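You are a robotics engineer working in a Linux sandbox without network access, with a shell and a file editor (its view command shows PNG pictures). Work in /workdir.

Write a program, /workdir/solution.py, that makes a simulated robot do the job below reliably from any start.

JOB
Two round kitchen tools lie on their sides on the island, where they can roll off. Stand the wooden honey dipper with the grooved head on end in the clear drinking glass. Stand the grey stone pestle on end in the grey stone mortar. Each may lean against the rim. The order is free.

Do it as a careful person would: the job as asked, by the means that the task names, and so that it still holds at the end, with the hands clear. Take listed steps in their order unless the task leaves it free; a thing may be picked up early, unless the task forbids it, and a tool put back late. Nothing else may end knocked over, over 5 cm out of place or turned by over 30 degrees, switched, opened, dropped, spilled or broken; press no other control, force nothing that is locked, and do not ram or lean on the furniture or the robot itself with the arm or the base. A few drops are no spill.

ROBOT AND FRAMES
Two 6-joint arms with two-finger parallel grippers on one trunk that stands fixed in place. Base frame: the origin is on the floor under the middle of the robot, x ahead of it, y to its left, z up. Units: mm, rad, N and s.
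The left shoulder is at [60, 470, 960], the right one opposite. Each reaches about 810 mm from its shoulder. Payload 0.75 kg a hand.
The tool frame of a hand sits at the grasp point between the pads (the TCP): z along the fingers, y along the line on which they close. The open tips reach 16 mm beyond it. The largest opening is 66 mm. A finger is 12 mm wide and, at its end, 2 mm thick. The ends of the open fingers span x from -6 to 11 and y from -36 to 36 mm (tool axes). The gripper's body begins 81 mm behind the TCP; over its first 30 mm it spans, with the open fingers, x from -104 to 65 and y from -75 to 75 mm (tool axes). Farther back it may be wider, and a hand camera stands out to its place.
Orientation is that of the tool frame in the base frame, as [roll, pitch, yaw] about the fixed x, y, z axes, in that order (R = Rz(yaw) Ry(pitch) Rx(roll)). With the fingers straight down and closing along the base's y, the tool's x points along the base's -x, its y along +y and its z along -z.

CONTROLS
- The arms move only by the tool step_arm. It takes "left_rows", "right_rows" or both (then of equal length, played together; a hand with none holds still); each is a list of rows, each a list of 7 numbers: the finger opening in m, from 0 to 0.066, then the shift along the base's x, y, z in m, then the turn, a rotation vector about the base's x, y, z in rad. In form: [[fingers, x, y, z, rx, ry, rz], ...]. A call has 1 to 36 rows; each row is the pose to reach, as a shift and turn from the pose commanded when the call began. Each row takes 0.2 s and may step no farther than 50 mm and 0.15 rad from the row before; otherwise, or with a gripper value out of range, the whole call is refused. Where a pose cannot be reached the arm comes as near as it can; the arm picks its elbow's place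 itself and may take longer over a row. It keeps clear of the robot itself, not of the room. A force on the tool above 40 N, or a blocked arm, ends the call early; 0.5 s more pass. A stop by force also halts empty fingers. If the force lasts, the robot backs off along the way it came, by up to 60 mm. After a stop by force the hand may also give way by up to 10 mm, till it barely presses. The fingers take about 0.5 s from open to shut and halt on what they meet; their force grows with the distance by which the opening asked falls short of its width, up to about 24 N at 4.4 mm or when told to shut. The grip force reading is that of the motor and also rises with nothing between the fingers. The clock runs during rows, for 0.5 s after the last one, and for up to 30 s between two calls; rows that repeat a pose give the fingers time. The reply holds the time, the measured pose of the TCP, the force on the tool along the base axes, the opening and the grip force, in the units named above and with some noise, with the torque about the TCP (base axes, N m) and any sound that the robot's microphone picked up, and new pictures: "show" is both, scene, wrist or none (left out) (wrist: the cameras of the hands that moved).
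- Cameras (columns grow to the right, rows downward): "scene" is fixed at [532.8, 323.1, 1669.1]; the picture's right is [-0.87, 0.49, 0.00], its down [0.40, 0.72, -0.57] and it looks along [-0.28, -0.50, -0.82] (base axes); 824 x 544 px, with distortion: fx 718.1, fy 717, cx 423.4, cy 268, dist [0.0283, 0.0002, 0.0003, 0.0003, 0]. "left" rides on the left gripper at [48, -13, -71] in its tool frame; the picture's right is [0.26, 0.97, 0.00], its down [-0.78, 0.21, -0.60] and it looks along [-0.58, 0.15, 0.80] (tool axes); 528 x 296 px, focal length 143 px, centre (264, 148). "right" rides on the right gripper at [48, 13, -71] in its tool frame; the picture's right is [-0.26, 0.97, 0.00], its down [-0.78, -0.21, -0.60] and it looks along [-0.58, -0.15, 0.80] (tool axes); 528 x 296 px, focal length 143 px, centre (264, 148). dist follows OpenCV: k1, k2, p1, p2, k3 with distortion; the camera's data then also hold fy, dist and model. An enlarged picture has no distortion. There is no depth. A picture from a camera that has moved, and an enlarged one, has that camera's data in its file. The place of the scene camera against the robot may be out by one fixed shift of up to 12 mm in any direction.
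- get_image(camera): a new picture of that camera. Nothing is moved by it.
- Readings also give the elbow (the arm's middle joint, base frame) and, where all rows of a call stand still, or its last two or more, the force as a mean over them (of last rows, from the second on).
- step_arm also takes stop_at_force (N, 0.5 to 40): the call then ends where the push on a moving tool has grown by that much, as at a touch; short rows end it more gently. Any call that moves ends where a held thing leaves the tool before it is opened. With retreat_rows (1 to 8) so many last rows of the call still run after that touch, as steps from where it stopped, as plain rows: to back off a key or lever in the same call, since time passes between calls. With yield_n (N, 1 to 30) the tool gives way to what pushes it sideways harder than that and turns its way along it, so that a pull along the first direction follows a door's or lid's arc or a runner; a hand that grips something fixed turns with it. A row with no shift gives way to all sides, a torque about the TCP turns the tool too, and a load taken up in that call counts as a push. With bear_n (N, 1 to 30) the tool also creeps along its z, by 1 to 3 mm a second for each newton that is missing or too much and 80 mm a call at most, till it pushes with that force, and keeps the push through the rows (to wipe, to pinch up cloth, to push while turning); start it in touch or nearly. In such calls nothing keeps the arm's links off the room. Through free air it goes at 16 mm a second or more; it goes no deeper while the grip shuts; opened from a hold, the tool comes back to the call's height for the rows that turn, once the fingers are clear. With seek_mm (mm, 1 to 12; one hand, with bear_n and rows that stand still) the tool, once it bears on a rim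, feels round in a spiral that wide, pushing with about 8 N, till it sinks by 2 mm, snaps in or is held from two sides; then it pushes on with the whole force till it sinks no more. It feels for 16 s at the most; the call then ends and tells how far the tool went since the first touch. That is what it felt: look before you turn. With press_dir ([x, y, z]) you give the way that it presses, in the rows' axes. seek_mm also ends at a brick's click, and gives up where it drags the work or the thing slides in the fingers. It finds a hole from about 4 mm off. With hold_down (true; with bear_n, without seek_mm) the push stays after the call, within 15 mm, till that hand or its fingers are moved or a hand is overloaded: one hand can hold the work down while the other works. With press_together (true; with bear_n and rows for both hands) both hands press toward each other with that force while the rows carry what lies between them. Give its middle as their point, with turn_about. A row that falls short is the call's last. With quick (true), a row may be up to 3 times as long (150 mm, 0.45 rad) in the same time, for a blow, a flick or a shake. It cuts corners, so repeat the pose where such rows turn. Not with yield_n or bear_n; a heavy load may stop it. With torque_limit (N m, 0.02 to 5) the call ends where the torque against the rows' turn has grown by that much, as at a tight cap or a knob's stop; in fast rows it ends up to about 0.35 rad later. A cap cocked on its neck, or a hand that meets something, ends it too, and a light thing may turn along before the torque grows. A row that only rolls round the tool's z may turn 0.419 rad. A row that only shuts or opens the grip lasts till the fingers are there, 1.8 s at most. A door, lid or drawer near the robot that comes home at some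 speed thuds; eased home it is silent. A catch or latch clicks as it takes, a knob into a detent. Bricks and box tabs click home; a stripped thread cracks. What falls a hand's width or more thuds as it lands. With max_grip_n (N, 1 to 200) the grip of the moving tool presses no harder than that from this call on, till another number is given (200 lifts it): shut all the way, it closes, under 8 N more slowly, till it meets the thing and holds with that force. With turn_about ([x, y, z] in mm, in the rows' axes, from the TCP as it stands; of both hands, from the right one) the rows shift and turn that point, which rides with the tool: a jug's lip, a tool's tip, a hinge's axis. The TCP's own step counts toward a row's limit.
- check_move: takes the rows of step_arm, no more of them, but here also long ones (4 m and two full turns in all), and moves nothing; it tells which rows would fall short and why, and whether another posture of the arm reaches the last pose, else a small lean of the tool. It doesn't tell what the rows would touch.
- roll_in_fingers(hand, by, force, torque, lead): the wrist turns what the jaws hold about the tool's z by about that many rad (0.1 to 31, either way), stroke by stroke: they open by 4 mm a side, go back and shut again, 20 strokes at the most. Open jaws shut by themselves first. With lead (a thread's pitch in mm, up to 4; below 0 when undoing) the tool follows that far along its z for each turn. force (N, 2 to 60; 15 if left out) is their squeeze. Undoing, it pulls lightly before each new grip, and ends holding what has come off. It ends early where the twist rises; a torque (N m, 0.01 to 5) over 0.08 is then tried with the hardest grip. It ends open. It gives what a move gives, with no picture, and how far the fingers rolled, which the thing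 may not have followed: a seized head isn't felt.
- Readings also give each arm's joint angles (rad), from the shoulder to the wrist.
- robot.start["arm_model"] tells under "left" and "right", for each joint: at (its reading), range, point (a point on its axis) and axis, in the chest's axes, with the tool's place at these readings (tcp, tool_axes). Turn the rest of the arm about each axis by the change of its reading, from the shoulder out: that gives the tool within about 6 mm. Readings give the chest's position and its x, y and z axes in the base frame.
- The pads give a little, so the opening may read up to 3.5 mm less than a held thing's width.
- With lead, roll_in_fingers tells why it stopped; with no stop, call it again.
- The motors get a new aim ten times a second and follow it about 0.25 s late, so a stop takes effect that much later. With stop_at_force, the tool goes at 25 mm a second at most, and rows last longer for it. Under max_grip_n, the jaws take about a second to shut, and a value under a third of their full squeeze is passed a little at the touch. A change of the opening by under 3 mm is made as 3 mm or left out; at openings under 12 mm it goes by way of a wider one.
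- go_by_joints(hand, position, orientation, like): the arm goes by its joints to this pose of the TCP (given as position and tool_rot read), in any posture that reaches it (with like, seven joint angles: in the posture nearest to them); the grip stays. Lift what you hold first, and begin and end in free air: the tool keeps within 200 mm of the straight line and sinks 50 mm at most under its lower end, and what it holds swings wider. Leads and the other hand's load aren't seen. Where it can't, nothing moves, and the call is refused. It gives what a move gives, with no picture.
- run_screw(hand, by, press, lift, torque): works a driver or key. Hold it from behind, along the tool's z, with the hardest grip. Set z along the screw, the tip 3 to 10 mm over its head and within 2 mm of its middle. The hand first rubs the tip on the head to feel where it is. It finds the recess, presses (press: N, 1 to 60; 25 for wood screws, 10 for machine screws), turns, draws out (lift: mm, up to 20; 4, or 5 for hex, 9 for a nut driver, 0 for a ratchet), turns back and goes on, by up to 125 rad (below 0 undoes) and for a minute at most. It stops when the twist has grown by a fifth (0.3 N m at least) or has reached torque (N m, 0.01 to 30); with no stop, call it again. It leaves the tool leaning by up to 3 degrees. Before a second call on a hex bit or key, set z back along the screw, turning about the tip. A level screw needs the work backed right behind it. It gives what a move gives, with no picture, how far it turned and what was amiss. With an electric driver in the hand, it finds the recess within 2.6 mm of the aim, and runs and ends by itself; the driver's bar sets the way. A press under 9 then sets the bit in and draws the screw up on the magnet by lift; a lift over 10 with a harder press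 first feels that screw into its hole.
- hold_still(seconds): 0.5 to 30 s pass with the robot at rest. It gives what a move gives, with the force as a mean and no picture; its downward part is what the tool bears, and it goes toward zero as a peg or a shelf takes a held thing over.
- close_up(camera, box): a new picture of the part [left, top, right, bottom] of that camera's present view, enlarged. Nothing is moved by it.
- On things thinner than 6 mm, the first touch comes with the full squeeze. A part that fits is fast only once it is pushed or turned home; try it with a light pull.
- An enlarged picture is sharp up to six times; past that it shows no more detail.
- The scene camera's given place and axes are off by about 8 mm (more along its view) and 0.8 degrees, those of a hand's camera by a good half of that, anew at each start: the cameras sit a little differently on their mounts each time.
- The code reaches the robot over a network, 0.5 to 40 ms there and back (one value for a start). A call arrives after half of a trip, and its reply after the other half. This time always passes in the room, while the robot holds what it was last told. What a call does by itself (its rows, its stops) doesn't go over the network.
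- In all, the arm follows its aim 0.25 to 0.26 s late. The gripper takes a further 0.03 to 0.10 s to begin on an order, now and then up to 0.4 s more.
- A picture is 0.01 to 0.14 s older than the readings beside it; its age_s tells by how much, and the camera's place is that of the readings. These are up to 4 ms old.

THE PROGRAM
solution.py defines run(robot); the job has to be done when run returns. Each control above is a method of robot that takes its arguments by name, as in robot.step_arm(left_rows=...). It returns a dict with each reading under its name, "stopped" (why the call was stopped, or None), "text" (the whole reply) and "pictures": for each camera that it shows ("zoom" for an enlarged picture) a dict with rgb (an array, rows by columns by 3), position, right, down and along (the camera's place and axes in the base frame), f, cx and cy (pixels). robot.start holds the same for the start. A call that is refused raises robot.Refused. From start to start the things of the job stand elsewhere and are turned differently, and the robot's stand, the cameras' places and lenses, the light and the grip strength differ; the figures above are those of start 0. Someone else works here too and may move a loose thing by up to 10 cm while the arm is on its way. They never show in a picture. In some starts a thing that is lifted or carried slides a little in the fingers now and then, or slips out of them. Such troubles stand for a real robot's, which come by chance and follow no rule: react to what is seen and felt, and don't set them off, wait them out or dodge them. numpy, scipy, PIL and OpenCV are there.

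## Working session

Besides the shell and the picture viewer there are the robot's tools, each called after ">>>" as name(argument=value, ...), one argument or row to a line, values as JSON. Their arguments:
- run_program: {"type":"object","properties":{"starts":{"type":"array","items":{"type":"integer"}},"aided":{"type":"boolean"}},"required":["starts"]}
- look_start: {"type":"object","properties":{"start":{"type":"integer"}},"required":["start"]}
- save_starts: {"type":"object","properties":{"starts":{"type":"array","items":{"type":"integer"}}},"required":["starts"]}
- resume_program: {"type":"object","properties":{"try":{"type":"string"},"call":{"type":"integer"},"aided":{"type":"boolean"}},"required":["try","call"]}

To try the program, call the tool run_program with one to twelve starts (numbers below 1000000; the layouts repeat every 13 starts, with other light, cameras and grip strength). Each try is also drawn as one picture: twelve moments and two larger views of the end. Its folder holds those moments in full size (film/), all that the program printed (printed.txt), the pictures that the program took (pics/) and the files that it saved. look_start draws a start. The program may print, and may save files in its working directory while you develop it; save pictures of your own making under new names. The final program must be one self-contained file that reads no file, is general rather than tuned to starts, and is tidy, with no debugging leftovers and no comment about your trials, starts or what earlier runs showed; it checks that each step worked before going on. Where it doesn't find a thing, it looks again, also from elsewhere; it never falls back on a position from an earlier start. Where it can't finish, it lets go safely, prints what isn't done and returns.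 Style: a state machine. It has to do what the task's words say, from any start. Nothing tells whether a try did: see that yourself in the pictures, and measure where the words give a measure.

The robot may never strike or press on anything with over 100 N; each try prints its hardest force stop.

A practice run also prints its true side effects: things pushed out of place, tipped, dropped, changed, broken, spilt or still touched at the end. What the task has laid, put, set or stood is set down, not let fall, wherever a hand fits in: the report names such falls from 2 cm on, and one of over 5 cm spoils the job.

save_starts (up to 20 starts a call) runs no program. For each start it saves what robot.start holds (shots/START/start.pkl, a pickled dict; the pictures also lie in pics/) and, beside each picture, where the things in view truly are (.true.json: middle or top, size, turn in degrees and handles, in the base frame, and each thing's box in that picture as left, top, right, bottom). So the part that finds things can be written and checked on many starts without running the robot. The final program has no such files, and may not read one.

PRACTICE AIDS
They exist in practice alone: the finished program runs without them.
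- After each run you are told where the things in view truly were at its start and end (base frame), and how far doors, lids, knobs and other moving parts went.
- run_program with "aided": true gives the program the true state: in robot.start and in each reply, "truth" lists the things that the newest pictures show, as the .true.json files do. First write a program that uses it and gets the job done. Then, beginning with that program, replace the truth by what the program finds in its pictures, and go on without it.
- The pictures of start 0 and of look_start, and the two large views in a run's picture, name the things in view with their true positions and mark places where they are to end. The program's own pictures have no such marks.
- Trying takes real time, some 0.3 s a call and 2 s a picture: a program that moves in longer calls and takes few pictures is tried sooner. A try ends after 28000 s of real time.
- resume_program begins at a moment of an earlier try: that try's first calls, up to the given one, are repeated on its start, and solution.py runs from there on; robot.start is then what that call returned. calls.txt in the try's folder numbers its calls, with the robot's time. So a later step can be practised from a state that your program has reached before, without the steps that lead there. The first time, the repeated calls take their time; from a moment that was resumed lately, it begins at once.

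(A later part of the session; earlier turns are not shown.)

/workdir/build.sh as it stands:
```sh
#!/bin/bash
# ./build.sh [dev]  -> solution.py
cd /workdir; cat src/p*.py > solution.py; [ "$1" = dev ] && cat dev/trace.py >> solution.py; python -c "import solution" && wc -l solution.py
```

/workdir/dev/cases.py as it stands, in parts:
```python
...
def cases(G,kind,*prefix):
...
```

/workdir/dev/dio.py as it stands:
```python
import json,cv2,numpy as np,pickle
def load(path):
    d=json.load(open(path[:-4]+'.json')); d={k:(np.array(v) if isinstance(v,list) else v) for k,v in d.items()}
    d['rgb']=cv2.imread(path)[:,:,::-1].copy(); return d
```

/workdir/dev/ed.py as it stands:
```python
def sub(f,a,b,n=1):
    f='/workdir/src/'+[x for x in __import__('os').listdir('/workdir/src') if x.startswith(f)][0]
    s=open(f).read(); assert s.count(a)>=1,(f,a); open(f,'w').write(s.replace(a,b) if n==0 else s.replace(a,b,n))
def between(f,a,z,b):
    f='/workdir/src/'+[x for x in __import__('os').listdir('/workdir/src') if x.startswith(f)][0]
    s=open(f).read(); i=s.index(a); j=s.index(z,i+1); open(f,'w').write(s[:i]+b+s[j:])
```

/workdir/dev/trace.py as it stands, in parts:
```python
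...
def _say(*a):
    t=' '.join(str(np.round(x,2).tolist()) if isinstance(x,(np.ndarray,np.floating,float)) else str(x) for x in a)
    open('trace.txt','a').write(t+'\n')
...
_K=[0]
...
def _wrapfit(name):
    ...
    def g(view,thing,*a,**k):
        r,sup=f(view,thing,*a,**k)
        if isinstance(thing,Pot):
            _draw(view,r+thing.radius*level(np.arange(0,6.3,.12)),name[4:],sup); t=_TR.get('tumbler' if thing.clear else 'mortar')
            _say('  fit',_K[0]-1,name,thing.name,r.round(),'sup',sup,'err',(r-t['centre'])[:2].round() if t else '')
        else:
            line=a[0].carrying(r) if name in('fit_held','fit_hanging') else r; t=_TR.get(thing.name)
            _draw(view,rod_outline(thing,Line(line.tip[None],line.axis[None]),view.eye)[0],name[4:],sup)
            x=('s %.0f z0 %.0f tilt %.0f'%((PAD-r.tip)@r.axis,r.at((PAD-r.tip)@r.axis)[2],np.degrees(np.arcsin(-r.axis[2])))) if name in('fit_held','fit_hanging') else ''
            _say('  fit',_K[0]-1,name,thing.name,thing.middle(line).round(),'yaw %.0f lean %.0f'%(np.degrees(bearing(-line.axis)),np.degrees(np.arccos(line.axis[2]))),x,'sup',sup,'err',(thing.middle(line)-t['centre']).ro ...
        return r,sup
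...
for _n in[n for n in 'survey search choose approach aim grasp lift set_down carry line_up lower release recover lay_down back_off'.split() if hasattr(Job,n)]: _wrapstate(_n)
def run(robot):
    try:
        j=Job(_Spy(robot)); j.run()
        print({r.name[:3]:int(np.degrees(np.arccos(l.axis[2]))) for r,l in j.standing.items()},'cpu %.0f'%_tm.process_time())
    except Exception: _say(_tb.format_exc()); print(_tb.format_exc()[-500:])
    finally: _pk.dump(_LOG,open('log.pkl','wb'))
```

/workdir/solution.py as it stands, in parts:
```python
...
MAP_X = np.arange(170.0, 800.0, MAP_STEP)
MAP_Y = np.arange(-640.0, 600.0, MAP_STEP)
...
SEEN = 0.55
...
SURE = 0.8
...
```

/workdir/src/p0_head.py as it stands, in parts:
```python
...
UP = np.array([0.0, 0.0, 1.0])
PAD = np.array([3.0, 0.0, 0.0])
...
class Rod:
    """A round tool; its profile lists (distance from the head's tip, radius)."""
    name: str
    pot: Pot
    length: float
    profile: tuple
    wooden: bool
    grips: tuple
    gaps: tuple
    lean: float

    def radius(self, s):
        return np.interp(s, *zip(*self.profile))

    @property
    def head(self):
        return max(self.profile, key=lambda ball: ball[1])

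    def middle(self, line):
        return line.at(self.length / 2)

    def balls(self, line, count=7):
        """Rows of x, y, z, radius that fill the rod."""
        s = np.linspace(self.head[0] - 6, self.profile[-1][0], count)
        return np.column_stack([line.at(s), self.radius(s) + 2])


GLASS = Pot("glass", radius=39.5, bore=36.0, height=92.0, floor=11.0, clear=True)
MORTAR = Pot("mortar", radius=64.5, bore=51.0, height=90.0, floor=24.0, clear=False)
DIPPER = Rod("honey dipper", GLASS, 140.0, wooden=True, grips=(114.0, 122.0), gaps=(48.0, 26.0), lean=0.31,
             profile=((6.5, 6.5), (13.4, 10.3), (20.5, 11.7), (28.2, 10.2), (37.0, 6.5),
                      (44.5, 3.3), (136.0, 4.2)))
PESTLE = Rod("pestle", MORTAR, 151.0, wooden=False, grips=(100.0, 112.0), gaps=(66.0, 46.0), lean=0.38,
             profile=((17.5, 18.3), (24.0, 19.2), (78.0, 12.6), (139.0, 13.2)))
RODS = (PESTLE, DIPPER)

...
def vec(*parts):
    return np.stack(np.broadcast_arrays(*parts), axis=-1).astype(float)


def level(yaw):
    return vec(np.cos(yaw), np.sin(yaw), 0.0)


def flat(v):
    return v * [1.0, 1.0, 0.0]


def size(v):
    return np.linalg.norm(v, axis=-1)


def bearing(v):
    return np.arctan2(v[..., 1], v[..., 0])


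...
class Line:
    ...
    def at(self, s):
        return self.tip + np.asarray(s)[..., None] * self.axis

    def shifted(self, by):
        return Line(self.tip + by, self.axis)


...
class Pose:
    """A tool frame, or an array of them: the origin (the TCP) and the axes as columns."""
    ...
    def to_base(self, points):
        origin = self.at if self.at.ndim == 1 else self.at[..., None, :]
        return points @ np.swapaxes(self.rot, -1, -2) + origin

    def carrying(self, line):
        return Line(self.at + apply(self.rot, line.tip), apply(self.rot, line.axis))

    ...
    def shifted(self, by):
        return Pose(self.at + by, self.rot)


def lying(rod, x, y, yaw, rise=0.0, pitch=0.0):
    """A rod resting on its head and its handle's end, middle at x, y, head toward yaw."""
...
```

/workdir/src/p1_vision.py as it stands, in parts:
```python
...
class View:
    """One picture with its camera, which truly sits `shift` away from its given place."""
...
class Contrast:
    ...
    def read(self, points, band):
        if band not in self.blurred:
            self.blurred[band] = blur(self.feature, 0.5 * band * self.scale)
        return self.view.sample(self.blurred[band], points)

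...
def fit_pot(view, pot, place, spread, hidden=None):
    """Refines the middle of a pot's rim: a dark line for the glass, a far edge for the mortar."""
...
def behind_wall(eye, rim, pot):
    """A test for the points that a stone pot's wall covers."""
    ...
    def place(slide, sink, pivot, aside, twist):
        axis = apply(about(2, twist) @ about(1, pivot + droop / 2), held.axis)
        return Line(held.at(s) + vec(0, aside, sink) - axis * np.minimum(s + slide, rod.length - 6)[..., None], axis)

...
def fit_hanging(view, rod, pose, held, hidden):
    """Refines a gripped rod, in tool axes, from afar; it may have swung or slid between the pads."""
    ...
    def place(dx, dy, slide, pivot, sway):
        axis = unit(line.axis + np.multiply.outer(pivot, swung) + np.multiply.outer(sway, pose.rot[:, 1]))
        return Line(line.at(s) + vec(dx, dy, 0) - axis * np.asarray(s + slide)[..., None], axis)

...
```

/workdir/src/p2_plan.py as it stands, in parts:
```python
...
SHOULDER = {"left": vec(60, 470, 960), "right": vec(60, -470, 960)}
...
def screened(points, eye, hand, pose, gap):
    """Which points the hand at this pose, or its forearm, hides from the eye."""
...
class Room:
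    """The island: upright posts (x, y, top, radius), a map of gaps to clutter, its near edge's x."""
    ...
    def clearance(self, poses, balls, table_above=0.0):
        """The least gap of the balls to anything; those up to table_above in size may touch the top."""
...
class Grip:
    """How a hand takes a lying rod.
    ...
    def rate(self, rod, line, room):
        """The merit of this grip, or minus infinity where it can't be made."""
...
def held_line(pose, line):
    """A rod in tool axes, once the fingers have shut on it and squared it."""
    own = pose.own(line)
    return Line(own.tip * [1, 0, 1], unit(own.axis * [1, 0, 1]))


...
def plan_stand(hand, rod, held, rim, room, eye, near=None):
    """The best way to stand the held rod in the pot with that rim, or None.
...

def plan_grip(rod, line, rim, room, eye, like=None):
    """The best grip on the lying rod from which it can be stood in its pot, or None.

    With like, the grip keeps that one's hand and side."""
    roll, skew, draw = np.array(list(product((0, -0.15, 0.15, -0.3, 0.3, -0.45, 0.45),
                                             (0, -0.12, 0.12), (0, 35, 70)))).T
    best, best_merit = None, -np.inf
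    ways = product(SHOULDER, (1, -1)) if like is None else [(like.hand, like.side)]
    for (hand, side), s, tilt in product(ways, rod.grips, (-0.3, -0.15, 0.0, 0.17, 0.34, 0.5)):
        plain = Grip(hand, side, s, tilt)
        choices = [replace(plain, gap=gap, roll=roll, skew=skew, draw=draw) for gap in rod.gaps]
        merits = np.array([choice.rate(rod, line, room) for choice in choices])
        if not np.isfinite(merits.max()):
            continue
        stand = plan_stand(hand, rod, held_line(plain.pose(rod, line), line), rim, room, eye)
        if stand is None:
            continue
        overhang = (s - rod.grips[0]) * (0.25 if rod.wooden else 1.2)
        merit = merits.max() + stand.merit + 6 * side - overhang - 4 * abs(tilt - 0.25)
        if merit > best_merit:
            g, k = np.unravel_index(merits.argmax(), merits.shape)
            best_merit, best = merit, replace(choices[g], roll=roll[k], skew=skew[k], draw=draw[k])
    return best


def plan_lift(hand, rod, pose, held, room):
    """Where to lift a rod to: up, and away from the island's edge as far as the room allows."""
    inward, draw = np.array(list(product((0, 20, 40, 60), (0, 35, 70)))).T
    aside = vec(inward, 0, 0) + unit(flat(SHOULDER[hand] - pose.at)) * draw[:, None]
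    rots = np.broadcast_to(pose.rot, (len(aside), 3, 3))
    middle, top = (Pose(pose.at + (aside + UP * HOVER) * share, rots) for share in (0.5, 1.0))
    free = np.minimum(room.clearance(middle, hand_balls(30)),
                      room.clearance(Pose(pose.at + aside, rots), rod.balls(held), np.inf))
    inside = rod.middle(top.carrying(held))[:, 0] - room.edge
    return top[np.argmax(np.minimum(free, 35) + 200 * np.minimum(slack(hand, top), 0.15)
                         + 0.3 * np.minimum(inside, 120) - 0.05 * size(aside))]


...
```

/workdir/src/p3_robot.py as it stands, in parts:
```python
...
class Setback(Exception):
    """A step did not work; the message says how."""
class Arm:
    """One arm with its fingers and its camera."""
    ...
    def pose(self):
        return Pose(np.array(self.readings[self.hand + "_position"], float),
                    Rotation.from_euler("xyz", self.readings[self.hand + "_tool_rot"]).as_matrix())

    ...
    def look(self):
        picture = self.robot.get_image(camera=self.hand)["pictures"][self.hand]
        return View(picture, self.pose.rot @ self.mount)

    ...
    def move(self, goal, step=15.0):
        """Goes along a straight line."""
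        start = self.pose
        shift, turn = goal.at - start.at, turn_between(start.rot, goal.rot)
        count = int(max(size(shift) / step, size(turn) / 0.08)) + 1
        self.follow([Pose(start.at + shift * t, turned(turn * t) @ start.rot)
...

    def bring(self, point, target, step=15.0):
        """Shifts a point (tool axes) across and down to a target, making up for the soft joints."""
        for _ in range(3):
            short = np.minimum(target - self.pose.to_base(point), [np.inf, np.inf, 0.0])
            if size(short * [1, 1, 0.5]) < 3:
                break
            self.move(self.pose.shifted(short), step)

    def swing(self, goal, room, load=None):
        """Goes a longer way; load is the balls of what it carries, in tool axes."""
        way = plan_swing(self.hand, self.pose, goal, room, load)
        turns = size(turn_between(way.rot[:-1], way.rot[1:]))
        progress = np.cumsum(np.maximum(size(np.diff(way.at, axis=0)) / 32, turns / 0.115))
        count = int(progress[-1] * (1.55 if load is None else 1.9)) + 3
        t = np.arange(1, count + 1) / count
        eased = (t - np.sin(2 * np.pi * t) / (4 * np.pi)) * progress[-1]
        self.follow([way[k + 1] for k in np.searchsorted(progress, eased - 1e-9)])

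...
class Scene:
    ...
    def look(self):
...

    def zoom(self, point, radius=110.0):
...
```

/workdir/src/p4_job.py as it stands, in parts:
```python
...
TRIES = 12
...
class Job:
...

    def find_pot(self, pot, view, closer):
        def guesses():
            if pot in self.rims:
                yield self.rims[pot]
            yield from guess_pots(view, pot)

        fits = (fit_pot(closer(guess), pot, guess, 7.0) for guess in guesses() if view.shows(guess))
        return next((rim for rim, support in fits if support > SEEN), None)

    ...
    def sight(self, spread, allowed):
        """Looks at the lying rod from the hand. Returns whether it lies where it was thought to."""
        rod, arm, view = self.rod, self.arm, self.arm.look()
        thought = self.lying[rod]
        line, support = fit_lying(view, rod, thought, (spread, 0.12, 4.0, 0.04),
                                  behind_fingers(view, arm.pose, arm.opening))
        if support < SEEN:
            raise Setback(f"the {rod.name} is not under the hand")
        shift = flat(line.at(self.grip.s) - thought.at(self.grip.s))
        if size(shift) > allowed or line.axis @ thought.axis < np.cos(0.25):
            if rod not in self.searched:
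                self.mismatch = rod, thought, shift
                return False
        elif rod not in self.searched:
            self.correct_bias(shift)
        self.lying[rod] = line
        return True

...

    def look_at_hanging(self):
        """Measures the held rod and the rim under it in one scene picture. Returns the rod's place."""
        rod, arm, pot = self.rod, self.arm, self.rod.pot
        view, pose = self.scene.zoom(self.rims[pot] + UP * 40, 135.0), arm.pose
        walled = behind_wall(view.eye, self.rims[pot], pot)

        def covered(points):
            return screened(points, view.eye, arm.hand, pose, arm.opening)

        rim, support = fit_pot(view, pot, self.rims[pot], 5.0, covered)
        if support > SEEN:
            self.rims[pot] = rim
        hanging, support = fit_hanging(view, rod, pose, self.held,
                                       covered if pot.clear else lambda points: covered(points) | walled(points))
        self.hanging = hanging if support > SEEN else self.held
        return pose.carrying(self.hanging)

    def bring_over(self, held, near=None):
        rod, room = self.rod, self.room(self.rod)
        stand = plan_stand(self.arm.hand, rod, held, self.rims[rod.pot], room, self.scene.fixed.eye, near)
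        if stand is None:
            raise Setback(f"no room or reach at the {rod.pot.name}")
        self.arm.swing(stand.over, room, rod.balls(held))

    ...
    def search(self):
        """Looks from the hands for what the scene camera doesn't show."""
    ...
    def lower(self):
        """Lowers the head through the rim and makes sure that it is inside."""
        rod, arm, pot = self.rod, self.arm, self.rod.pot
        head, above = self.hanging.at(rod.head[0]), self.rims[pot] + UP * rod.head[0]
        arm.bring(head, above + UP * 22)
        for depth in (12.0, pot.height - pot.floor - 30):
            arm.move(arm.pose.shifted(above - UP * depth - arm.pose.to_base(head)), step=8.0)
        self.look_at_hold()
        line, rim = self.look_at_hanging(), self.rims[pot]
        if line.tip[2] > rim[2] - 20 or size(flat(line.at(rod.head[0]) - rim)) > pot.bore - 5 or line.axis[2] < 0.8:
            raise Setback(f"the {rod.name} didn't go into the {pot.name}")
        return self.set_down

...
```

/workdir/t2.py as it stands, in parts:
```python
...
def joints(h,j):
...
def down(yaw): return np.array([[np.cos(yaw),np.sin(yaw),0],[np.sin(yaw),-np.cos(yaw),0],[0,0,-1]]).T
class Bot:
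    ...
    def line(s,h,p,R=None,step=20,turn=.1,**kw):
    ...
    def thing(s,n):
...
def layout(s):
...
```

```bash
cd /workdir && python - <<'E'
import sys; sys.path.insert(0,'dev')
from ed import *
between('p2','def plan_grip','def plan_lift','''def plan_grip(rod, line, rim, room, eye, like=None):
    """The best grip on the lying rod from which it can be stood in its pot, or None.

    Awkward grips are tried only where no easy one is found. With like, the grip keeps that
    one's hand and side."""
    ways = list(product(SHOULDER, (1, -1))) if like is None else [(like.hand, like.side)]
    easy = rod.grips, (-0.3, -0.15, 0.0, 0.17, 0.34, 0.5), 0.15, 0.12, rod.gaps
    awkward = (rod.grips[0] + np.array([-14, 0, 12, 24 if rod is PESTLE else -26]), np.linspace(-0.75, 0.75, 11),
               0.22, 0.28, (rod.gaps[1], rod.gaps[1] - 7))
    best, best_merit = None, -np.inf
    for places, tilts, roll_step, skew_step, gaps in (easy, awkward):
        roll, skew, draw = np.array(list(product(roll_step * np.array([0, -1, 1, -2, 2, -3, 3]),
                                                 (0, -skew_step, skew_step), (0, 35, 70)))).T
        for (hand, side), s, tilt in product(ways, places, tilts):
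            plain = Grip(hand, side, s, tilt)
            choices = [replace(plain, gap=gap, roll=roll, skew=skew, draw=draw) for gap in gaps]
            merits = np.array([choice.rate(rod, line, room) for choice in choices])
            if not np.isfinite(merits.max()):
                continue
            stand = plan_stand(hand, rod, held_line(plain.pose(rod, line), line), rim, room, eye)
            if stand is None:
                continue
            overhang = abs(s - rod.grips[0]) * (0.25 if rod.wooden else 1.2)
            merit = merits.max() + stand.merit + 6 * side - overhang - 4 * abs(tilt - 0.25)
            if merit > best_merit:
                g, k = np.unravel_index(merits.argmax(), merits.shape)
                best_merit, best = merit, replace(choices[g], roll=roll[k], skew=skew[k], draw=draw[k])
        if best is not None:
            break
    return best


''')
E
cat > t19.py <<'E'
import sys,time,glob; sys.path.insert(0,'dev')
from dio import *; from layouts import layout
from multiprocessing import Pool
exec(''.join(open(f).read() for f in sorted(glob.glob('src/p[012]*.py'))))
def setup(k,rod):
    s=k%13; rng=np.random.default_rng(k)
    o=layout(s); eye=np.array(pickle.load(open(f'shots/{s}/start.pkl','rb'))['pictures']['scene']['position'])
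    pots={GLASS:vec(*o['tumbler'][0][:2],992),MORTAR:vec(*o['mortar'][0][:2],990)}
    L={r:lying(r,*o[r.name][0][:2],np.radians(o[r.name][1])) for r in RODS}
    posts=[(*c,p.radius) for p,c in pots.items()]+[(x,y,z+r,r) for k in RODS if k is not rod for x,y,z,r in k.balls(L[k])]
    room=Room(np.array(posts),np.hypot(MAP_X[:,None]-706,MAP_Y+46)-95,270)
    while 1:
        d=level(rng.uniform(0,7))[:2]*rng.uniform(50,100); line=lying(rod,*(np.array(o[rod.name][0][:2])+d),np.radians(o[rod.name][1])+rng.normal()*.2)
        if rod.balls(line)[:,0].min()>280 and room.clearance(Pose(np.zeros(3),np.eye(3)),rod.balls(line),99)>0: break
    return line,pots[rod.pot],room,eye
def one(a):
    k,rod=a[0],RODS[a[1]]; line,rim,room,eye=setup(k,rod); t=time.process_time(); g=plan_grip(rod,line,rim,room,eye); t=time.process_time()-t
    awk=g is None or g.gap not in rod.gaps or t>1.2
    if awk: print(k%13,rod.name[:3],rod.middle(line)[:2].round(),'%.0f'%np.degrees(bearing(-line.axis)),g and [g.hand[0],g.side,*[round(float(x),2) for x in(g.s,g.tilt,g.gap,g.roll,g.skew,g.draw)]],'%.1fs'%t,flush=True)
    return g is None
with Pool(2) as p: R=p.map(one,list(product(range(390),(0,1))))
print(sum(R),len(R))
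E
time OMP_NUM_THREADS=1 python t19.py | tail -40
```

```text
10 pes [ 408. -252.] 120 ['r', 1, 100.0, 0.3, 39.0, -0.44, 0.0, 0.0] 1.2s
10 pes [ 419. -253.] 121 ['r', 1, 124.0, 0.6, 39.0, -0.66, 0.0, 0.0] 1.1s
5 hon [422.  48.] -43 ['l', 1, 126.0, 0.3, 19.0, 0.44, 0.0, 0.0] 1.4s
10 pes [ 398. -205.] 115 ['r', 1, 100.0, 0.3, 39.0, -0.66, 0.0, 0.0] 1.1s
6 hon [389.  94.] -111 ['l', 1, 126.0, 0.3, 19.0, 0.44, 0.0, 0.0] 1.3s
11 pes [ 571. -190.] -171 None 1.1s
2 hon [409.  33.] -79 ['l', 1, 126.0, 0.6, 19.0, 0.66, 0.28, 0.0] 1.2s
11 pes [ 597. -181.] -173 None 1.1s
5 pes [ 458. -120.] 74 None 1.1s
11 pes [ 567. -182.] -162 None 1.2s
11 pes [ 525. -112.] -168 ['r', -1, 100.0, 0.0, 39.0, 0.66, -0.28, 35.0] 1.3s
4 780
real	2m0.851s
user	3m58.803s
sys	0m0.342s
```

```bash
cd /workdir && python - <<'E' | head -12
import glob,re,collections,numpy as np
d=collections.defaultdict(list)
for run in sorted(glob.glob('runs/01[1-4]*')):
    st=''
    for l in open(run+'/trace.txt'):
        w=l.split()
        if l.startswith('STATE'): st=w[1]
        elif 'fit_hanging' in l:
            e=re.search(r'err (.*)',l)[1]
            d[st,w[3]].append((float(re.search(r'sup (\S+)',l)[1]),int(np.hypot(*eval(e)[:2])) if e.strip() else -1,run[7]+run[14:]))
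for k,v in d.items():
    v.sort(); print(k,len(v),v[:7], 'median',v[len(v)//2][0],'maxerr',max(e[1] for e in v))
E
```

```text
('line_up', 'pestle') 37 [(0.73, 1, '114'), (0.76, 17, '117'), (0.77, 11, '213'), (0.85, 24, '221'), (0.86, 22, '221'), (0.9, 5, '116'), (0.9, 7, '213')] median 0.93 maxerr 24
('lower', 'pestle') 25 [(0.8, 7, '328'), (0.83, 7, '422'), (0.85, 12, '224'), (0.86, 7, '213'), (0.86, 18, '221'), (0.89, 2, '214'), (0.9, 9, '329')] median 0.93 maxerr 20
('line_up', 'honey') 28 [(0.68, 12, '119'), (0.79, 59, '422'), (0.82, 10, '114'), (0.82, 48, '422'), (0.91, 6, '222'), (0.92, 8, '220'), (0.93, 2, '118')] median 0.94 maxerr 59
('lower', 'honey') 26 [(0.63, 11, '119'), (0.79, 9, '114'), (0.84, 46, '422'), (0.87, 11, '117'), (0.88, 5, '118'), (0.88, 16, '116'), (0.9, 5, '322')] median 0.94 maxerr 46
```

```bash
cd /workdir && python - <<'E'
import sys; sys.path.insert(0,'dev')
from ed import *
sub('p0','grips=(114.0, 122.0), gaps=(48.0, 26.0), lean=0.31,\n             profile','lean=0.31,\n             grips=(114.0, 122.0, 102.0), gaps=(48.0, 26.0, 19.0),\n             profile')
sub('p0','grips=(100.0, 112.0), gaps=(66.0, 46.0), lean=0.38,\n             profile','lean=0.38,\n             grips=(100.0, 112.0, 86.0, 124.0), gaps=(66.0, 46.0, 39.0),\n             profile')
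sub('p0','"""A round tool; its profile lists (distance from the head\'s tip, radius)."""','''"""A round tool; its profile lists (distance from the head's tip, radius).

    grips: where to take it; gaps: how wide to open for that, each the easiest first.
    lean: how far from upright it is set down."""''')
between('p2','    easy = rod.grips','    best, best_merit','''    easy = rod.grips[:2], rod.gaps[:2], (-0.3, -0.15, 0.0, 0.17, 0.34, 0.5), 0.15, 0.12
    awkward = rod.grips, rod.gaps[1:], np.linspace(-0.75, 0.75, 11), 0.22, 0.28
''')
sub('p2','for places, tilts, roll_step, skew_step, gaps in','for places, gaps, tilts, roll_step, skew_step in')
E
cat > t20.py <<'E'
import sys; sys.path.insert(0,'dev')
from cases import *; from layouts import layout
exec(''.join(open(f).read() for f in sorted(glob.glob('src/p[012]*.py'))))
o=layout(11); eye=np.array(pickle.load(open('shots/24/start.pkl','rb'))['pictures']['scene']['position'])
pots={GLASS:vec(*o['tumbler'][0][:2],992),MORTAR:vec(*o['mortar'][0][:2],990)}
room=Room(np.array([(*c,p.radius) for p,c in pots.items()]),np.hypot(MAP_X[:,None]-706,MAP_Y+46)-95,270)
print(plan_grip(PESTLE,lying(PESTLE,585,-244,np.radians(-171)),pots[MORTAR],room,eye))
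rng=np.random.default_rng(0); R={MORTAR:[],GLASS:[]}
for c in list(cases(globals(),'fit_hanging','012','013','014'))[::2]:
    pot=c['rod'].pot; v=View(load(c['file']),c['bias']); tr=c['truth']['tumbler' if pot.clear else 'mortar']
    cov=lambda p: screened(p,v.eye,c['hand'],c['pose'],c['gap'])
    for k in range(3):
        r,sup=fit_pot(v,pot,tr+level(rng.uniform(0,7))*rng.uniform(45,95),5.0,cov)
        if size(flat(r-tr))>20: R[pot].append(sup)
for p in R: print(p.name,len(R[p]),np.sort(R[p])[::-1][:14].round(2))
E
time python t20.py
```

```text
Grip(hand='right', side=-1, s=100.0, tilt=np.float64(-0.15000000000000002), gap=46.0, roll=np.float64(-0.66), skew=np.float64(0.28), draw=np.float64(70.0))
mortar 65 [0.32 0.25 0.25 0.22 0.2  0.19 0.17 0.15 0.15 0.15 0.15 0.15 0.15 0.15]
glass 63 [0.41 0.37 0.36 0.34 0.34 0.3  0.24 0.22 0.22 0.22 0.22 0.2  0.2  0.2 ]
real	0m24.711s
user	0m23.460s
sys	0m1.339s
```

```bash
cd /workdir && python - <<'E'
import sys; sys.path.insert(0,'dev')
from ed import *
between('p3','    def bring(self','    def swing(','''    def descend(self, goal, step):
        """Goes along a straight line that has to be free."""
        self.move(goal, step)
        if self.pose.at[2] > goal.at[2] + 17:
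            raise Setback("something holds the hand up")

    def bring(self, point, target, step=15.0):
        """Shifts a point (tool axes) across and down to a target, making up for the soft joints."""
        for _ in range(3):
            short = np.minimum(target - self.pose.to_base(point), [np.inf, np.inf, 0.0])
            if size(short * [1, 1, 0.5]) < 3:
                break
            self.descend(self.pose.shifted(short), step)

''')
sub('p4','arm.move(arm.pose.shifted(above - UP * depth - arm.pose.to_base(head)), step=8.0)','arm.descend(arm.pose.shifted(above - UP * depth - arm.pose.to_base(head)), step=8.0)')
sub('p4','def find_pot(self, pot, view, closer):','def find_pot(self, pot, view, closer, hidden=None):')
sub('p4','fits = (fit_pot(closer(guess), pot, guess, 7.0) for','fits = (fit_pot(closer(guess), pot, guess, 7.0, hidden) for')
sub('p4','''        if support < SEEN:
            raise Setback(f"the {rod.name} is not under the hand")''','''        if support < (SURE if self.tries[rod] <= TRIES // 2 else SEEN):
            raise Setback(f"the {rod.name} is not under the hand")''')
between('p4','    def look_at_hanging','    def bring_over','''    def look_at_hanging(self):
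        """Measures the held rod and its pot's rim in one scene picture. Returns the rod's place."""
        rod, arm, pot = self.rod, self.arm, self.rod.pot
        view, pose = self.scene.zoom(self.rims[pot] + UP * 40, 135.0), arm.pose

        def covered(points):
            return screened(points, view.eye, arm.hand, pose, arm.opening)

        rim, support = fit_pot(view, pot, self.rims[pot], 5.0, covered)
        if support < SEEN:
            rim = self.find_pot(pot, self.scene.look(), self.scene.zoom, covered)
        if rim is None:
            raise Setback(f"the {pot.name} is not under the hand")
        self.rims[pot], walled = rim, behind_wall(view.eye, rim, pot)
        self.hanging, support = fit_hanging(view, rod, pose, self.held,
                                            covered if pot.clear else lambda points: covered(points) | walled(points))
        if support < SEEN or size(np.cross(PAD - self.hanging.tip, self.hanging.axis)) > 36:
            raise Setback(f"the {rod.name} is not seen in the fingers")
        return pose.carrying(self.hanging)

''')
s=open('dev/trace.py').read()
s=s.replace("""            _say('  fit',_K[0]-1,name,thing.name,thing.middle""","""            if name=='fit_hanging': _say('  hangoff',(a[0].carrying(r).at((PAD-a[1].tip)@a[1].axis)-a[0].carrying(a[1]).at((PAD-a[1].tip)@a[1].axis)).round(),size(np.cross(PAD-r.tip,r.axis)).round())
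            _say('  fit',_K[0]-1,name,thing.name,thing.middle""")
s=s.replace("def run(robot):","""_dsc=Arm.descend
def _descend(self,goal,step):
    try: _dsc(self,goal,step)
    finally: _say('  resid',(self.pose.at-goal.at).round())
Arm.descend=_descend
def run(robot):""")
open('dev/trace.py','w').write(s)
E
./build.sh dev
```

```text
1422 solution.py
```

>>> run_program(
  starts=[22,24,60,61,62,63,64,65],
  aided=true,
)

```text
start 22: the program ran to its end; ended at 153 s after 103 calls; force stops 0; side effects: none; picture: runs/015_start22/film.png
truly, at the start (base frame, mm): honey dipper middle [406.0, -46.0, 912.0], turned -124.0 degrees; tumbler top [542.0, 172.0, 912.0], turned 173.0 degrees; pestle middle [409.0, -324.0, 919.0], turned -15.0 degrees; mortar top [556.0, -72.0, 924.0], turned -152.0 degrees; mortar middle [556.0, -72.0, 945.0], turned -152.0 degrees; tumbler middle [542.0, 172.0, 946.0], turned 173.0 degrees; piece of bread middle [699.0, -74.0, 961.0]; piece of bread middle [699.0, -55.0, 980.0]; piece of bread middle [714.0, -92.0, 971.0]; piece of bread middle [705.0, -53.0, 961.0]
truly, at the end (base frame, mm): honey dipper middle [568.0, 166.0, 979.0], turned -168.0 degrees; pestle middle [517.0, -65.0, 996.0], turned -5.0 degrees; mortar top [556.0, -72.0, 924.0], turned -152.0 degrees; parsley sprig middle [612.0, -478.0, 909.0], turned 94.0 degrees
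The pestle stands in the mortar.
The honey dipper stands in the glass.
{'pes': 19, 'hon': 16} cpu 19

start 24: the program ran to its end; ended at 178 s after 108 calls; force stops 0; side effects: none; picture: runs/015_start24/film.png
truly, at the start (base frame, mm): honey dipper middle [368.0, -36.0, 912.0], turned -57.0 degrees; tumbler top [509.0, -59.0, 912.0], turned 88.0 degrees; pestle middle [504.0, -203.0, 919.0], turned -173.0 degrees; mortar top [547.0, -323.0, 924.0], turned 101.0 degrees; mortar middle [547.0, -323.0, 945.0], turned 101.0 degrees; tumbler middle [509.0, -59.0, 946.0], turned 88.0 degrees; parsley sprig middle [612.0, -478.0, 909.0], turned 94.0 degrees; parsley sprig middle [662.0, -435.0, 909.0], turned 86.0 degrees; piece of bread middle [699.0, -55.0, 980.0]
truly, at the end (base frame, mm): honey dipper middle [516.0, -36.0, 979.0], turned -122.0 degrees; tumbler top [509.0, -59.0, 912.0], turned 88.0 degrees; pestle middle [583.0, -324.0, 997.0], turned 176.0 degrees; mortar middle [547.0, -323.0, 945.0], turned 101.0 degrees; parsley sprig middle [612.0, -478.0, 909.0], turned 94.0 degrees
The pestle stands in the mortar.
The honey dipper stands in the glass.
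{'pes': 36, 'hon': 21} cpu 27

start 60: the program ran to its end; ended at 207 s after 139 calls; force stops 0; side effects: none; picture: runs/015_start60/film.png
truly, at the start (base frame, mm): honey dipper middle [357.0, 44.0, 912.0], turned 113.0 degrees; pestle middle [347.0, -105.0, 919.0], turned 19.0 degrees; mortar top [460.0, -262.0, 924.0], turned 160.0 degrees; tumbler middle [456.0, 203.0, 946.0], turned -49.0 degrees; mortar middle [460.0, -262.0, 945.0], turned 160.0 degrees; piece of bread middle [649.0, -6.0, 980.0]; piece of bread middle [649.0, -24.0, 961.0]; piece of bread middle [664.0, -42.0, 971.0]; piece of bread middle [655.0, -3.0, 961.0]; piece of bread middle [664.0, 26.0, 974.0]; piece of bread middle [673.0, -25.0, 968.0]; piece of bread middle [684.0, -54.0, 956.0]; piece of bread middle [691.0, 58.0, 977.0]; piece of bread middle [683.0, 51.0, 956.0]; piece of bread middle [682.0, -40.0, 939.0]; piece of bread middle [687.0, 1.0, 981.0]
truly, at the end (base frame, mm): honey dipper middle [470.0, 184.0, 978.0], turned 129.0 degrees; pestle middle [494.0, -275.0, 997.0], turned 156.0 degrees; mortar middle [460.0, -262.0, 945.0], turned 160.0 degrees; tumbler middle [456.0, 203.0, 946.0], turned -49.0 degrees; parsley sprig middle [562.0, -428.0, 909.0], turned 94.0 degrees; parsley sprig middle [612.0, -385.0, 909.0], turned 86.0 degrees
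carry: no room or reach at the glass
carry: no room or reach at the glass
carry: no room or reach at the glass
The pestle stands in the mortar.
The honey dipper stands in the glass.
{'pes': 24, 'hon': 19} cpu 26

start 61: the program ran to its end; ended at 211 s after 135 calls; force stops 0; side effects: none; picture: runs/015_start61/film.png
truly, at the start (base frame, mm): honey dipper middle [406.0, -46.0, 912.0], turned -124.0 degrees; tumbler top [542.0, 172.0, 912.0], turned 173.0 degrees; pestle middle [409.0, -324.0, 919.0], turned -15.0 degrees; mortar top [556.0, -72.0, 924.0], turned -152.0 degrees; tumbler middle [542.0, 172.0, 946.0], turned 173.0 degrees; mortar middle [556.0, -72.0, 945.0], turned -152.0 degrees
truly, at the end (base frame, mm): honey dipper middle [490.0, -19.0, 910.0], turned -99.0 degrees; pestle middle [555.0, -35.0, 996.0], turned -86.0 degrees; mortar top [556.0, -72.0, 924.0], turned -152.0 degrees; parsley sprig middle [612.0, -478.0, 909.0], turned 94.0 degrees
lift: stopped in row 9 (left hand): the held thing left the tool; the commanded pose is now the measured one
grasp: the fingers missed the handle of the honey dipper
The pestle stands in the mortar.
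NOT DONE: the honey dipper is not seen standing in the glass (no room or reach to take it).
{'pes': 23} cpu 43

start 62: the program ran to its end; ended at 148 s after 100 calls; force stops 0; side effects: none; picture: runs/015_start62/film.png
truly, at the start (base frame, mm): honey dipper middle [346.0, 98.0, 912.0], turned -172.0 degrees; tumbler top [465.0, -30.0, 912.0], turned -82.0 degrees; pestle middle [344.0, -273.0, 919.0], turned 113.0 degrees; mortar top [498.0, -226.0, 924.0], turned 152.0 degrees; mortar middle [498.0, -226.0, 945.0], turned 152.0 degrees; tumbler middle [465.0, -30.0, 946.0], turned -82.0 degrees; parsley sprig middle [562.0, -478.0, 909.0], turned 94.0 degrees; parsley sprig middle [612.0, -435.0, 909.0], turned 86.0 degrees; piece of bread middle [649.0, -74.0, 961.0]; piece of bread middle [664.0, -92.0, 971.0]; piece of bread middle [649.0, -55.0, 980.0]; piece of bread middle [655.0, -53.0, 961.0]; piece of bread middle [673.0, -75.0, 968.0]; piece of bread middle [684.0, -104.0, 956.0]; piece of bread middle [664.0, -24.0, 974.0]; piece of bread middle [702.0, -95.0, 968.0]
truly, at the end (base frame, mm): honey dipper middle [472.0, -52.0, 978.0], turned 104.0 degrees; tumbler top [465.0, -30.0, 912.0], turned -82.0 degrees; pestle middle [537.0, -217.0, 997.0], turned -174.0 degrees; mortar top [498.0, -226.0, 924.0], turned 152.0 degrees; parsley sprig middle [562.0, -478.0, 909.0], turned 94.0 degrees; mortar middle [498.0, -226.0, 945.0], turned 152.0 degrees; parsley sprig middle [612.0, -435.0, 909.0], turned 86.0 degrees
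The pestle stands in the mortar.
The honey dipper stands in the glass.
{'pes': 16, 'hon': 21} cpu 25

start 63: the program ran to its end; ended at 697 s after 392 calls; force stops 9, the hardest at 57 N; side effects: none; picture: runs/015_start63/film.png
truly, at the start (base frame, mm): honey dipper middle [368.0, -36.0, 912.0], turned -57.0 degrees; pestle middle [504.0, -203.0, 919.0], turned -173.0 degrees; mortar top [547.0, -323.0, 924.0], turned 101.0 degrees; mortar middle [547.0, -323.0, 945.0], turned 101.0 degrees; tumbler middle [509.0, -59.0, 946.0], turned 88.0 degrees; parsley sprig middle [612.0, -478.0, 909.0], turned 94.0 degrees; piece of bread middle [699.0, -74.0, 961.0]; piece of bread middle [699.0, -55.0, 980.0]; piece of bread middle [714.0, -92.0, 971.0]
truly, at the end (base frame, mm): honey dipper middle [520.0, -37.0, 979.0], turned -128.0 degrees; tumbler top [509.0, -59.0, 912.0], turned 88.0 degrees; pestle middle [566.0, -314.0, 984.0], turned -145.0 degrees; mortar middle [547.0, -323.0, 945.0], turned 101.0 degrees; parsley sprig middle [612.0, -478.0, 909.0], turned 94.0 degrees
grasp: the fingers missed the handle of the honey dipper
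recover: stopped in row 1 (right hand): the force on the tool passed its limit at 52 N (the readings are from after the stop); the commanded pose is now the measured one
grasp: the fingers missed the handle of the honey dipper
recover: stopped in row 1 (right hand): the force on the tool passed its limit at 47 N (the readings are from after the stop); the commanded pose is now the measured one
grasp: the fingers missed the handle of the honey dipper
recover: stopped in row 1 (right hand): the force on the tool passed its limit at 51 N (the readings are from after the stop); the commanded pose is now the measured one
grasp: the fingers missed the handle of the honey dipper
recover: stopped in row 1 (right hand): the force on the tool passed its limit at 48 N (the readings are from after the stop); the commanded pose is now the measured one
grasp: the fingers missed the handle of the honey dipper
recover: stopped in row 1 (right hand): the force on the tool passed its limit at 52 N (the readings are from after the stop); the commanded pose is now the measured one
grasp: the fingers missed the handle of the honey dipper
recover: stopped in row 1 (right hand): the force on the tool passed its limit at 48 N (the readings are from after the stop); the commanded pose is now the measured one
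grasp: the fingers missed the handle of the honey dipper
grasp: the fingers missed the handle of the honey dipper
recover: stopped in row 1 (right hand): the force on the tool passed its limit at 57 N (the readings are from after the stop); the commanded pose is now the measured one
grasp: the fingers missed the handle of the honey dipper
recover: stopped in row 1 (right hand): the force on the tool passed its limit at 46 N (the readings are from after the stop); the commanded pose is now the measured one
grasp: the fingers missed the handle of the honey dipper
recover: stopped in row 1 (right hand): the force on the tool passed its limit at 55 N (the readings are from after the stop); the commanded pose is now the measured one
The pestle stands in the mortar.
The honey dipper stands in the glass.
{'pes': 48, 'hon': 19} cpu 73

start 64: the program ran to its end; ended at 239 s after 154 calls; force stops 0; side effects: none; picture: runs/015_start64/film.png
truly, at the start (base frame, mm): honey dipper middle [400.0, 25.0, 912.0], turned -20.0 degrees; tumbler top [484.0, 202.0, 912.0], turned 40.0 degrees; pestle middle [327.0, -296.0, 919.0], turned 58.0 degrees; mortar top [529.0, -254.0, 924.0], turned -25.0 degrees; mortar middle [529.0, -254.0, 945.0], turned -25.0 degrees; tumbler middle [484.0, 202.0, 946.0], turned 40.0 degrees; parsley sprig middle [562.0, -478.0, 909.0], turned 94.0 degrees; parsley sprig middle [612.0, -435.0, 909.0], turned 86.0 degrees; piece of bread middle [664.0, -92.0, 971.0]; piece of bread middle [649.0, -55.0, 980.0]; piece of bread middle [673.0, -75.0, 968.0]; piece of bread middle [684.0, -104.0, 956.0]; piece of bread middle [649.0, -41.0, 950.0]; piece of bread middle [702.0, -95.0, 968.0]; piece of bread middle [664.0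, -24.0, 974.0]; piece of bread middle [655.0, -16.0, 950.0]
truly, at the end (base frame, mm): honey dipper middle [493.0, 179.0, 979.0], turned 116.0 degrees; tumbler top [484.0, 202.0, 912.0], turned 40.0 degrees; pestle middle [533.0, -235.0, 984.0], turned -113.0 degrees; mortar top [529.0, -254.0, 924.0], turned -25.0 degrees; parsley sprig middle [562.0, -478.0, 909.0], turned 94.0 degrees; mortar middle [529.0, -254.0, 945.0], turned -25.0 degrees; tumbler middle [484.0, 202.0, 946.0], turned 40.0 degrees; parsley sprig middle [612.0, -435.0, 909.0], turned 86.0 degrees
lower: the pestle didn't go into the mortar
lower: the pestle didn't go into the mortar
lift: stopped in row 6 (left hand): the held thing left the tool; the commanded pose is now the measured one
The pestle stands in the mortar.
The honey dipper stands in the glass.
{'pes': 49, 'hon': 20} cpu 40

start 65: the program ran to its end; ended at 272 s after 180 calls; force stops 0; side effects: none; picture: runs/015_start65/film.png
truly, at the start (base frame, mm): honey dipper middle [346.0, 33.0, 912.0], turned 94.0 degrees; tumbler top [529.0, 34.0, 912.0], turned -7.0 degrees; pestle middle [391.0, -225.0, 919.0], turned 57.0 degrees; mortar top [535.0, -214.0, 924.0], turned -172.0 degrees; mortar middle [535.0, -214.0, 945.0], turned -172.0 degrees; tumbler middle [529.0, 34.0, 946.0], turned -7.0 degrees; parsley sprig middle [612.0, -478.0, 909.0], turned 94.0 degrees
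truly, at the end (base frame, mm): honey dipper middle [499.0, 23.0, 978.0], turned 27.0 degrees; tumbler top [529.0, 34.0, 912.0], turned -7.0 degrees; pestle middle [556.0, -180.0, 995.0], turned -122.0 degrees; mortar top [535.0, -214.0, 924.0], turned -172.0 degrees; mortar middle [535.0, -214.0, 945.0], turned -172.0 degrees; parsley sprig middle [612.0, -478.0, 909.0], turned 94.0 degrees
lift: stopped in row 4 (right hand): the held thing left the tool; the commanded pose is now the measured one
lift: stopped in row 4 (right hand): the held thing left the tool; the commanded pose is now the measured one
lower: the mortar is not under the hand
The pestle stands in the mortar.
The honey dipper stands in the glass.
{'pes': 24, 'hon': 16} cpu 46
```

```bash
cd /workdir; cat dev/tr.sh; grep -n "STATE approach honey" runs/015_start63/trace.txt | head -3 | cut -c1-200; awk '/STATE approach honey/{n++} n==1' runs/015_start63/trace.txt | sed 's/np.float64//g; s/\.0\b//g' | head -42 | cut -c1-150
```

```text
#!/bin/bash
# condensed trace
sed -e '/get_image/d;/close_up/d' -e 's/np.float64//g;s/\.0\([],]\)/\1/g;s/ rows / /;s/honey dipper/dip/;s/  */ /g;s/, /,/g' /workdir/runs/$1/trace.txt | awk '/STATE survey/{sv=1} /STATE choose/{sv=0} !(sv && /fit_(pot|lying)/ && (/sup 0\.[0-6]/ || /fit_pot/))' | cut -c1-${2:-140}
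120:STATE approach honey dipper Grip(hand='right', side=1, s=122.0, tilt=0.34, gap=48.0, roll=np.float64(0.3), skew=np.float64(0.0), draw=np.float64(35.0)) bias [-26.0, 8.0, 0.0]
164:STATE approach honey dipper Grip(hand='right', side=1, s=122.0, tilt=0.34, gap=48.0, roll=np.float64(0.3), skew=np.float64(0.0), draw=np.float64(35.0)) bias [-30.0, 9.0, 0.0]
210:STATE approach honey dipper Grip(hand='right', side=1, s=122.0, tilt=0.34, gap=48.0, roll=np.float64(0.3), skew=np.float64(0.0), draw=np.float64(35.0)) bias [-29.0, 9.0, 0.0]
STATE approach honey dipper Grip(hand='right', side=1, s=122, tilt=0.34, gap=48, roll=(0.3), skew=(0), draw=(35)) bias [-26, 8, 0]
    66 t 134.8 r 32 rows [48, 29, 433, -180] -> [307.7, -18.9, 1002.9] F [-5.8, -17.6, -4.9] op 48.1  
    67 get_image {'camera': 'right'}
  fit 30 fit_lying honey dipper [358, -31, 908] yaw -59 lean 94  sup 0.95 err [-10, 5, -4]
STATE aim honey dipper  bias [-32, 13, 0]
    68 t 136.9 r 6 rows [48, 16, 37, -51] -> [323.1, 15.1, 953.6] F [-6.3, -15.9, -1.6] op 48.1  
    69 get_image {'camera': 'right'}
  fit 31 fit_lying honey dipper [360, -35, 908] yaw -59 lean 94  sup 0.93 err [-8, 1, -4]
STATE grasp honey dipper  bias [-30, 9, 0]
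    70 t 138.1 r 2 rows [48, 5, -5, -12] -> [326.4, 13.5, 946.6] F [0.1, 3.3, 5.9] op 48.1  
    71 t 139.1 r 2 rows [48, -0, -0, -14] -> [325.6, 12.7, 932.4] F [-0.4, 3.1, 4.4] op 48.1  
  resid [-0, -1, -0]
    72 t 140.2 r 3 rows [48, 0, 0, -5] -> [326.2, 14.4, 926.3] F [1.1, 2.8, 6.1] op 48.1  
    73 t 141.4 r 3 rows [48, 0, 0, -5] -> [326.2, 14.7, 921.1] F [1.1, 2.7, 5.2] op 48.1  
    74 t 142.5 r 3 rows [48, 0, 0, -5] -> [325.9, 14.5, 915] F [0.5, 3.1, 5.4] op 48.1  
    75 t 143.7 r 3 rows [48, 0, 0, -5] -> [325.8, 13.9, 909.9] F [-0.8, -2.7, 4.7] op 48.1  
    76 t 144.8 r 3 rows [48, 0, -0, -5] -> [326.1, 14.3, 906.5] F [0.4, 3.3, 5.6] op 47.9  
    77 t 145.9 r 3 rows [48, 0, 0, -4] -> [326.6, 14.5, 905.9] F [0.8, 11.7, 14.5] op 47.3  
    78 t 146.7 r 1 rows [48, 0, 0, 5] -> [326.5, 14.3, 906] F [-5.4, -7.1, 5.3] op 47.5  
    79 t 147.4 r 1 rows [48, 0, 0, 7] -> [326.9, 12.9, 907.9] F [-6.4, -19.4, -1.9] op 48.1  
    80 t 153.2 r 2 rows [14, 0, 0, 0] -> [320.7, 13.6, 909.9] F [-11.8, -11.6, 7.3] op 23.9  
    81 t 154.3 r 3 rows [14, -1, -4, -26] -> [320.4, 13.6, 909.5] F [-13.4, -15.3, 20.1] op 23.6  
    82 t 155.5 r 3 rows [14, 0, -0, -5] -> [320.3, 13.9, 909.4] F [-10.7, -3.4, 27.6] op 23.6  
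    83 t 156.6 r 3 rows [14, 0, -0, -5] -> [320.1, 13.8, 909.1] F [-8.2, 3.9, 34.2] op 23.2  
    84 t 162.8 r 4 rows [0, 0, 0, 0] -> [320, 13.7, 909.1] F [-12.3, -2.8, 32.9] op 23.2  
  !! Setback('the fingers missed the handle of the honey dipper')
STATE recover honey dipper  bias [-30, 9, 0]
    85 t 163.5 r 2 rows [48, 0, 0, 0] -> [321, 15, 907.6] F [2.6, 6.6, 2.1] op 35.3 ); the commanded pose is now the measured one 
  !! Setback('stopped in row 1 (right hand): the force on the tool passed its limit at 52 N (the readings are from after the stop); the commanded pose
STATE recover honey dipper  bias [-30, 9, 0]
STATE survey honey dipper  bias [-30, 9, 0]
    86 t 165.8 r 9 rows [48, 0, 1, 109] -> [321.1, 17.7, 1023.2] F [-8.6, -25.8, -9.2] op 48.2  
    87 t 173.2 r 34 rows [66, -49, -469, 152] -> [277.6, -449.4, 1180.2] F [8.7, 2.1, 8.8] op 66.1  
    88 get_image {'camera': 'scene'}
    89 close_up {'camera': 'scene', 'box': [72, 341, 249, 518]}
  fit 32 fit_pot mortar [542, -319, 990] sup 0.93 err [-5, 4]
    90 close_up {'camera': 'scene', 'box': [287, 297, 456, 466]}
  fit 33 fit_pot glass [503, -56, 992] sup 0.95 err [-6, 3]
    91 close_up {'camera': 'scene', 'box': [72, 341, 249, 518]}
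  fit 34 fit_standing pestle [562, -309, 983] yaw -143 lean 48  sup 0.94 err [-4, 5, -1]
    92 close_up {'camera': 'scene', 'box': [311, 258, 455, 401]}
  fit 35 fit_lying honey dipper [362, -34, 908] yaw -56 lean 94  sup 0.95 err [-6, 2, -4]
```

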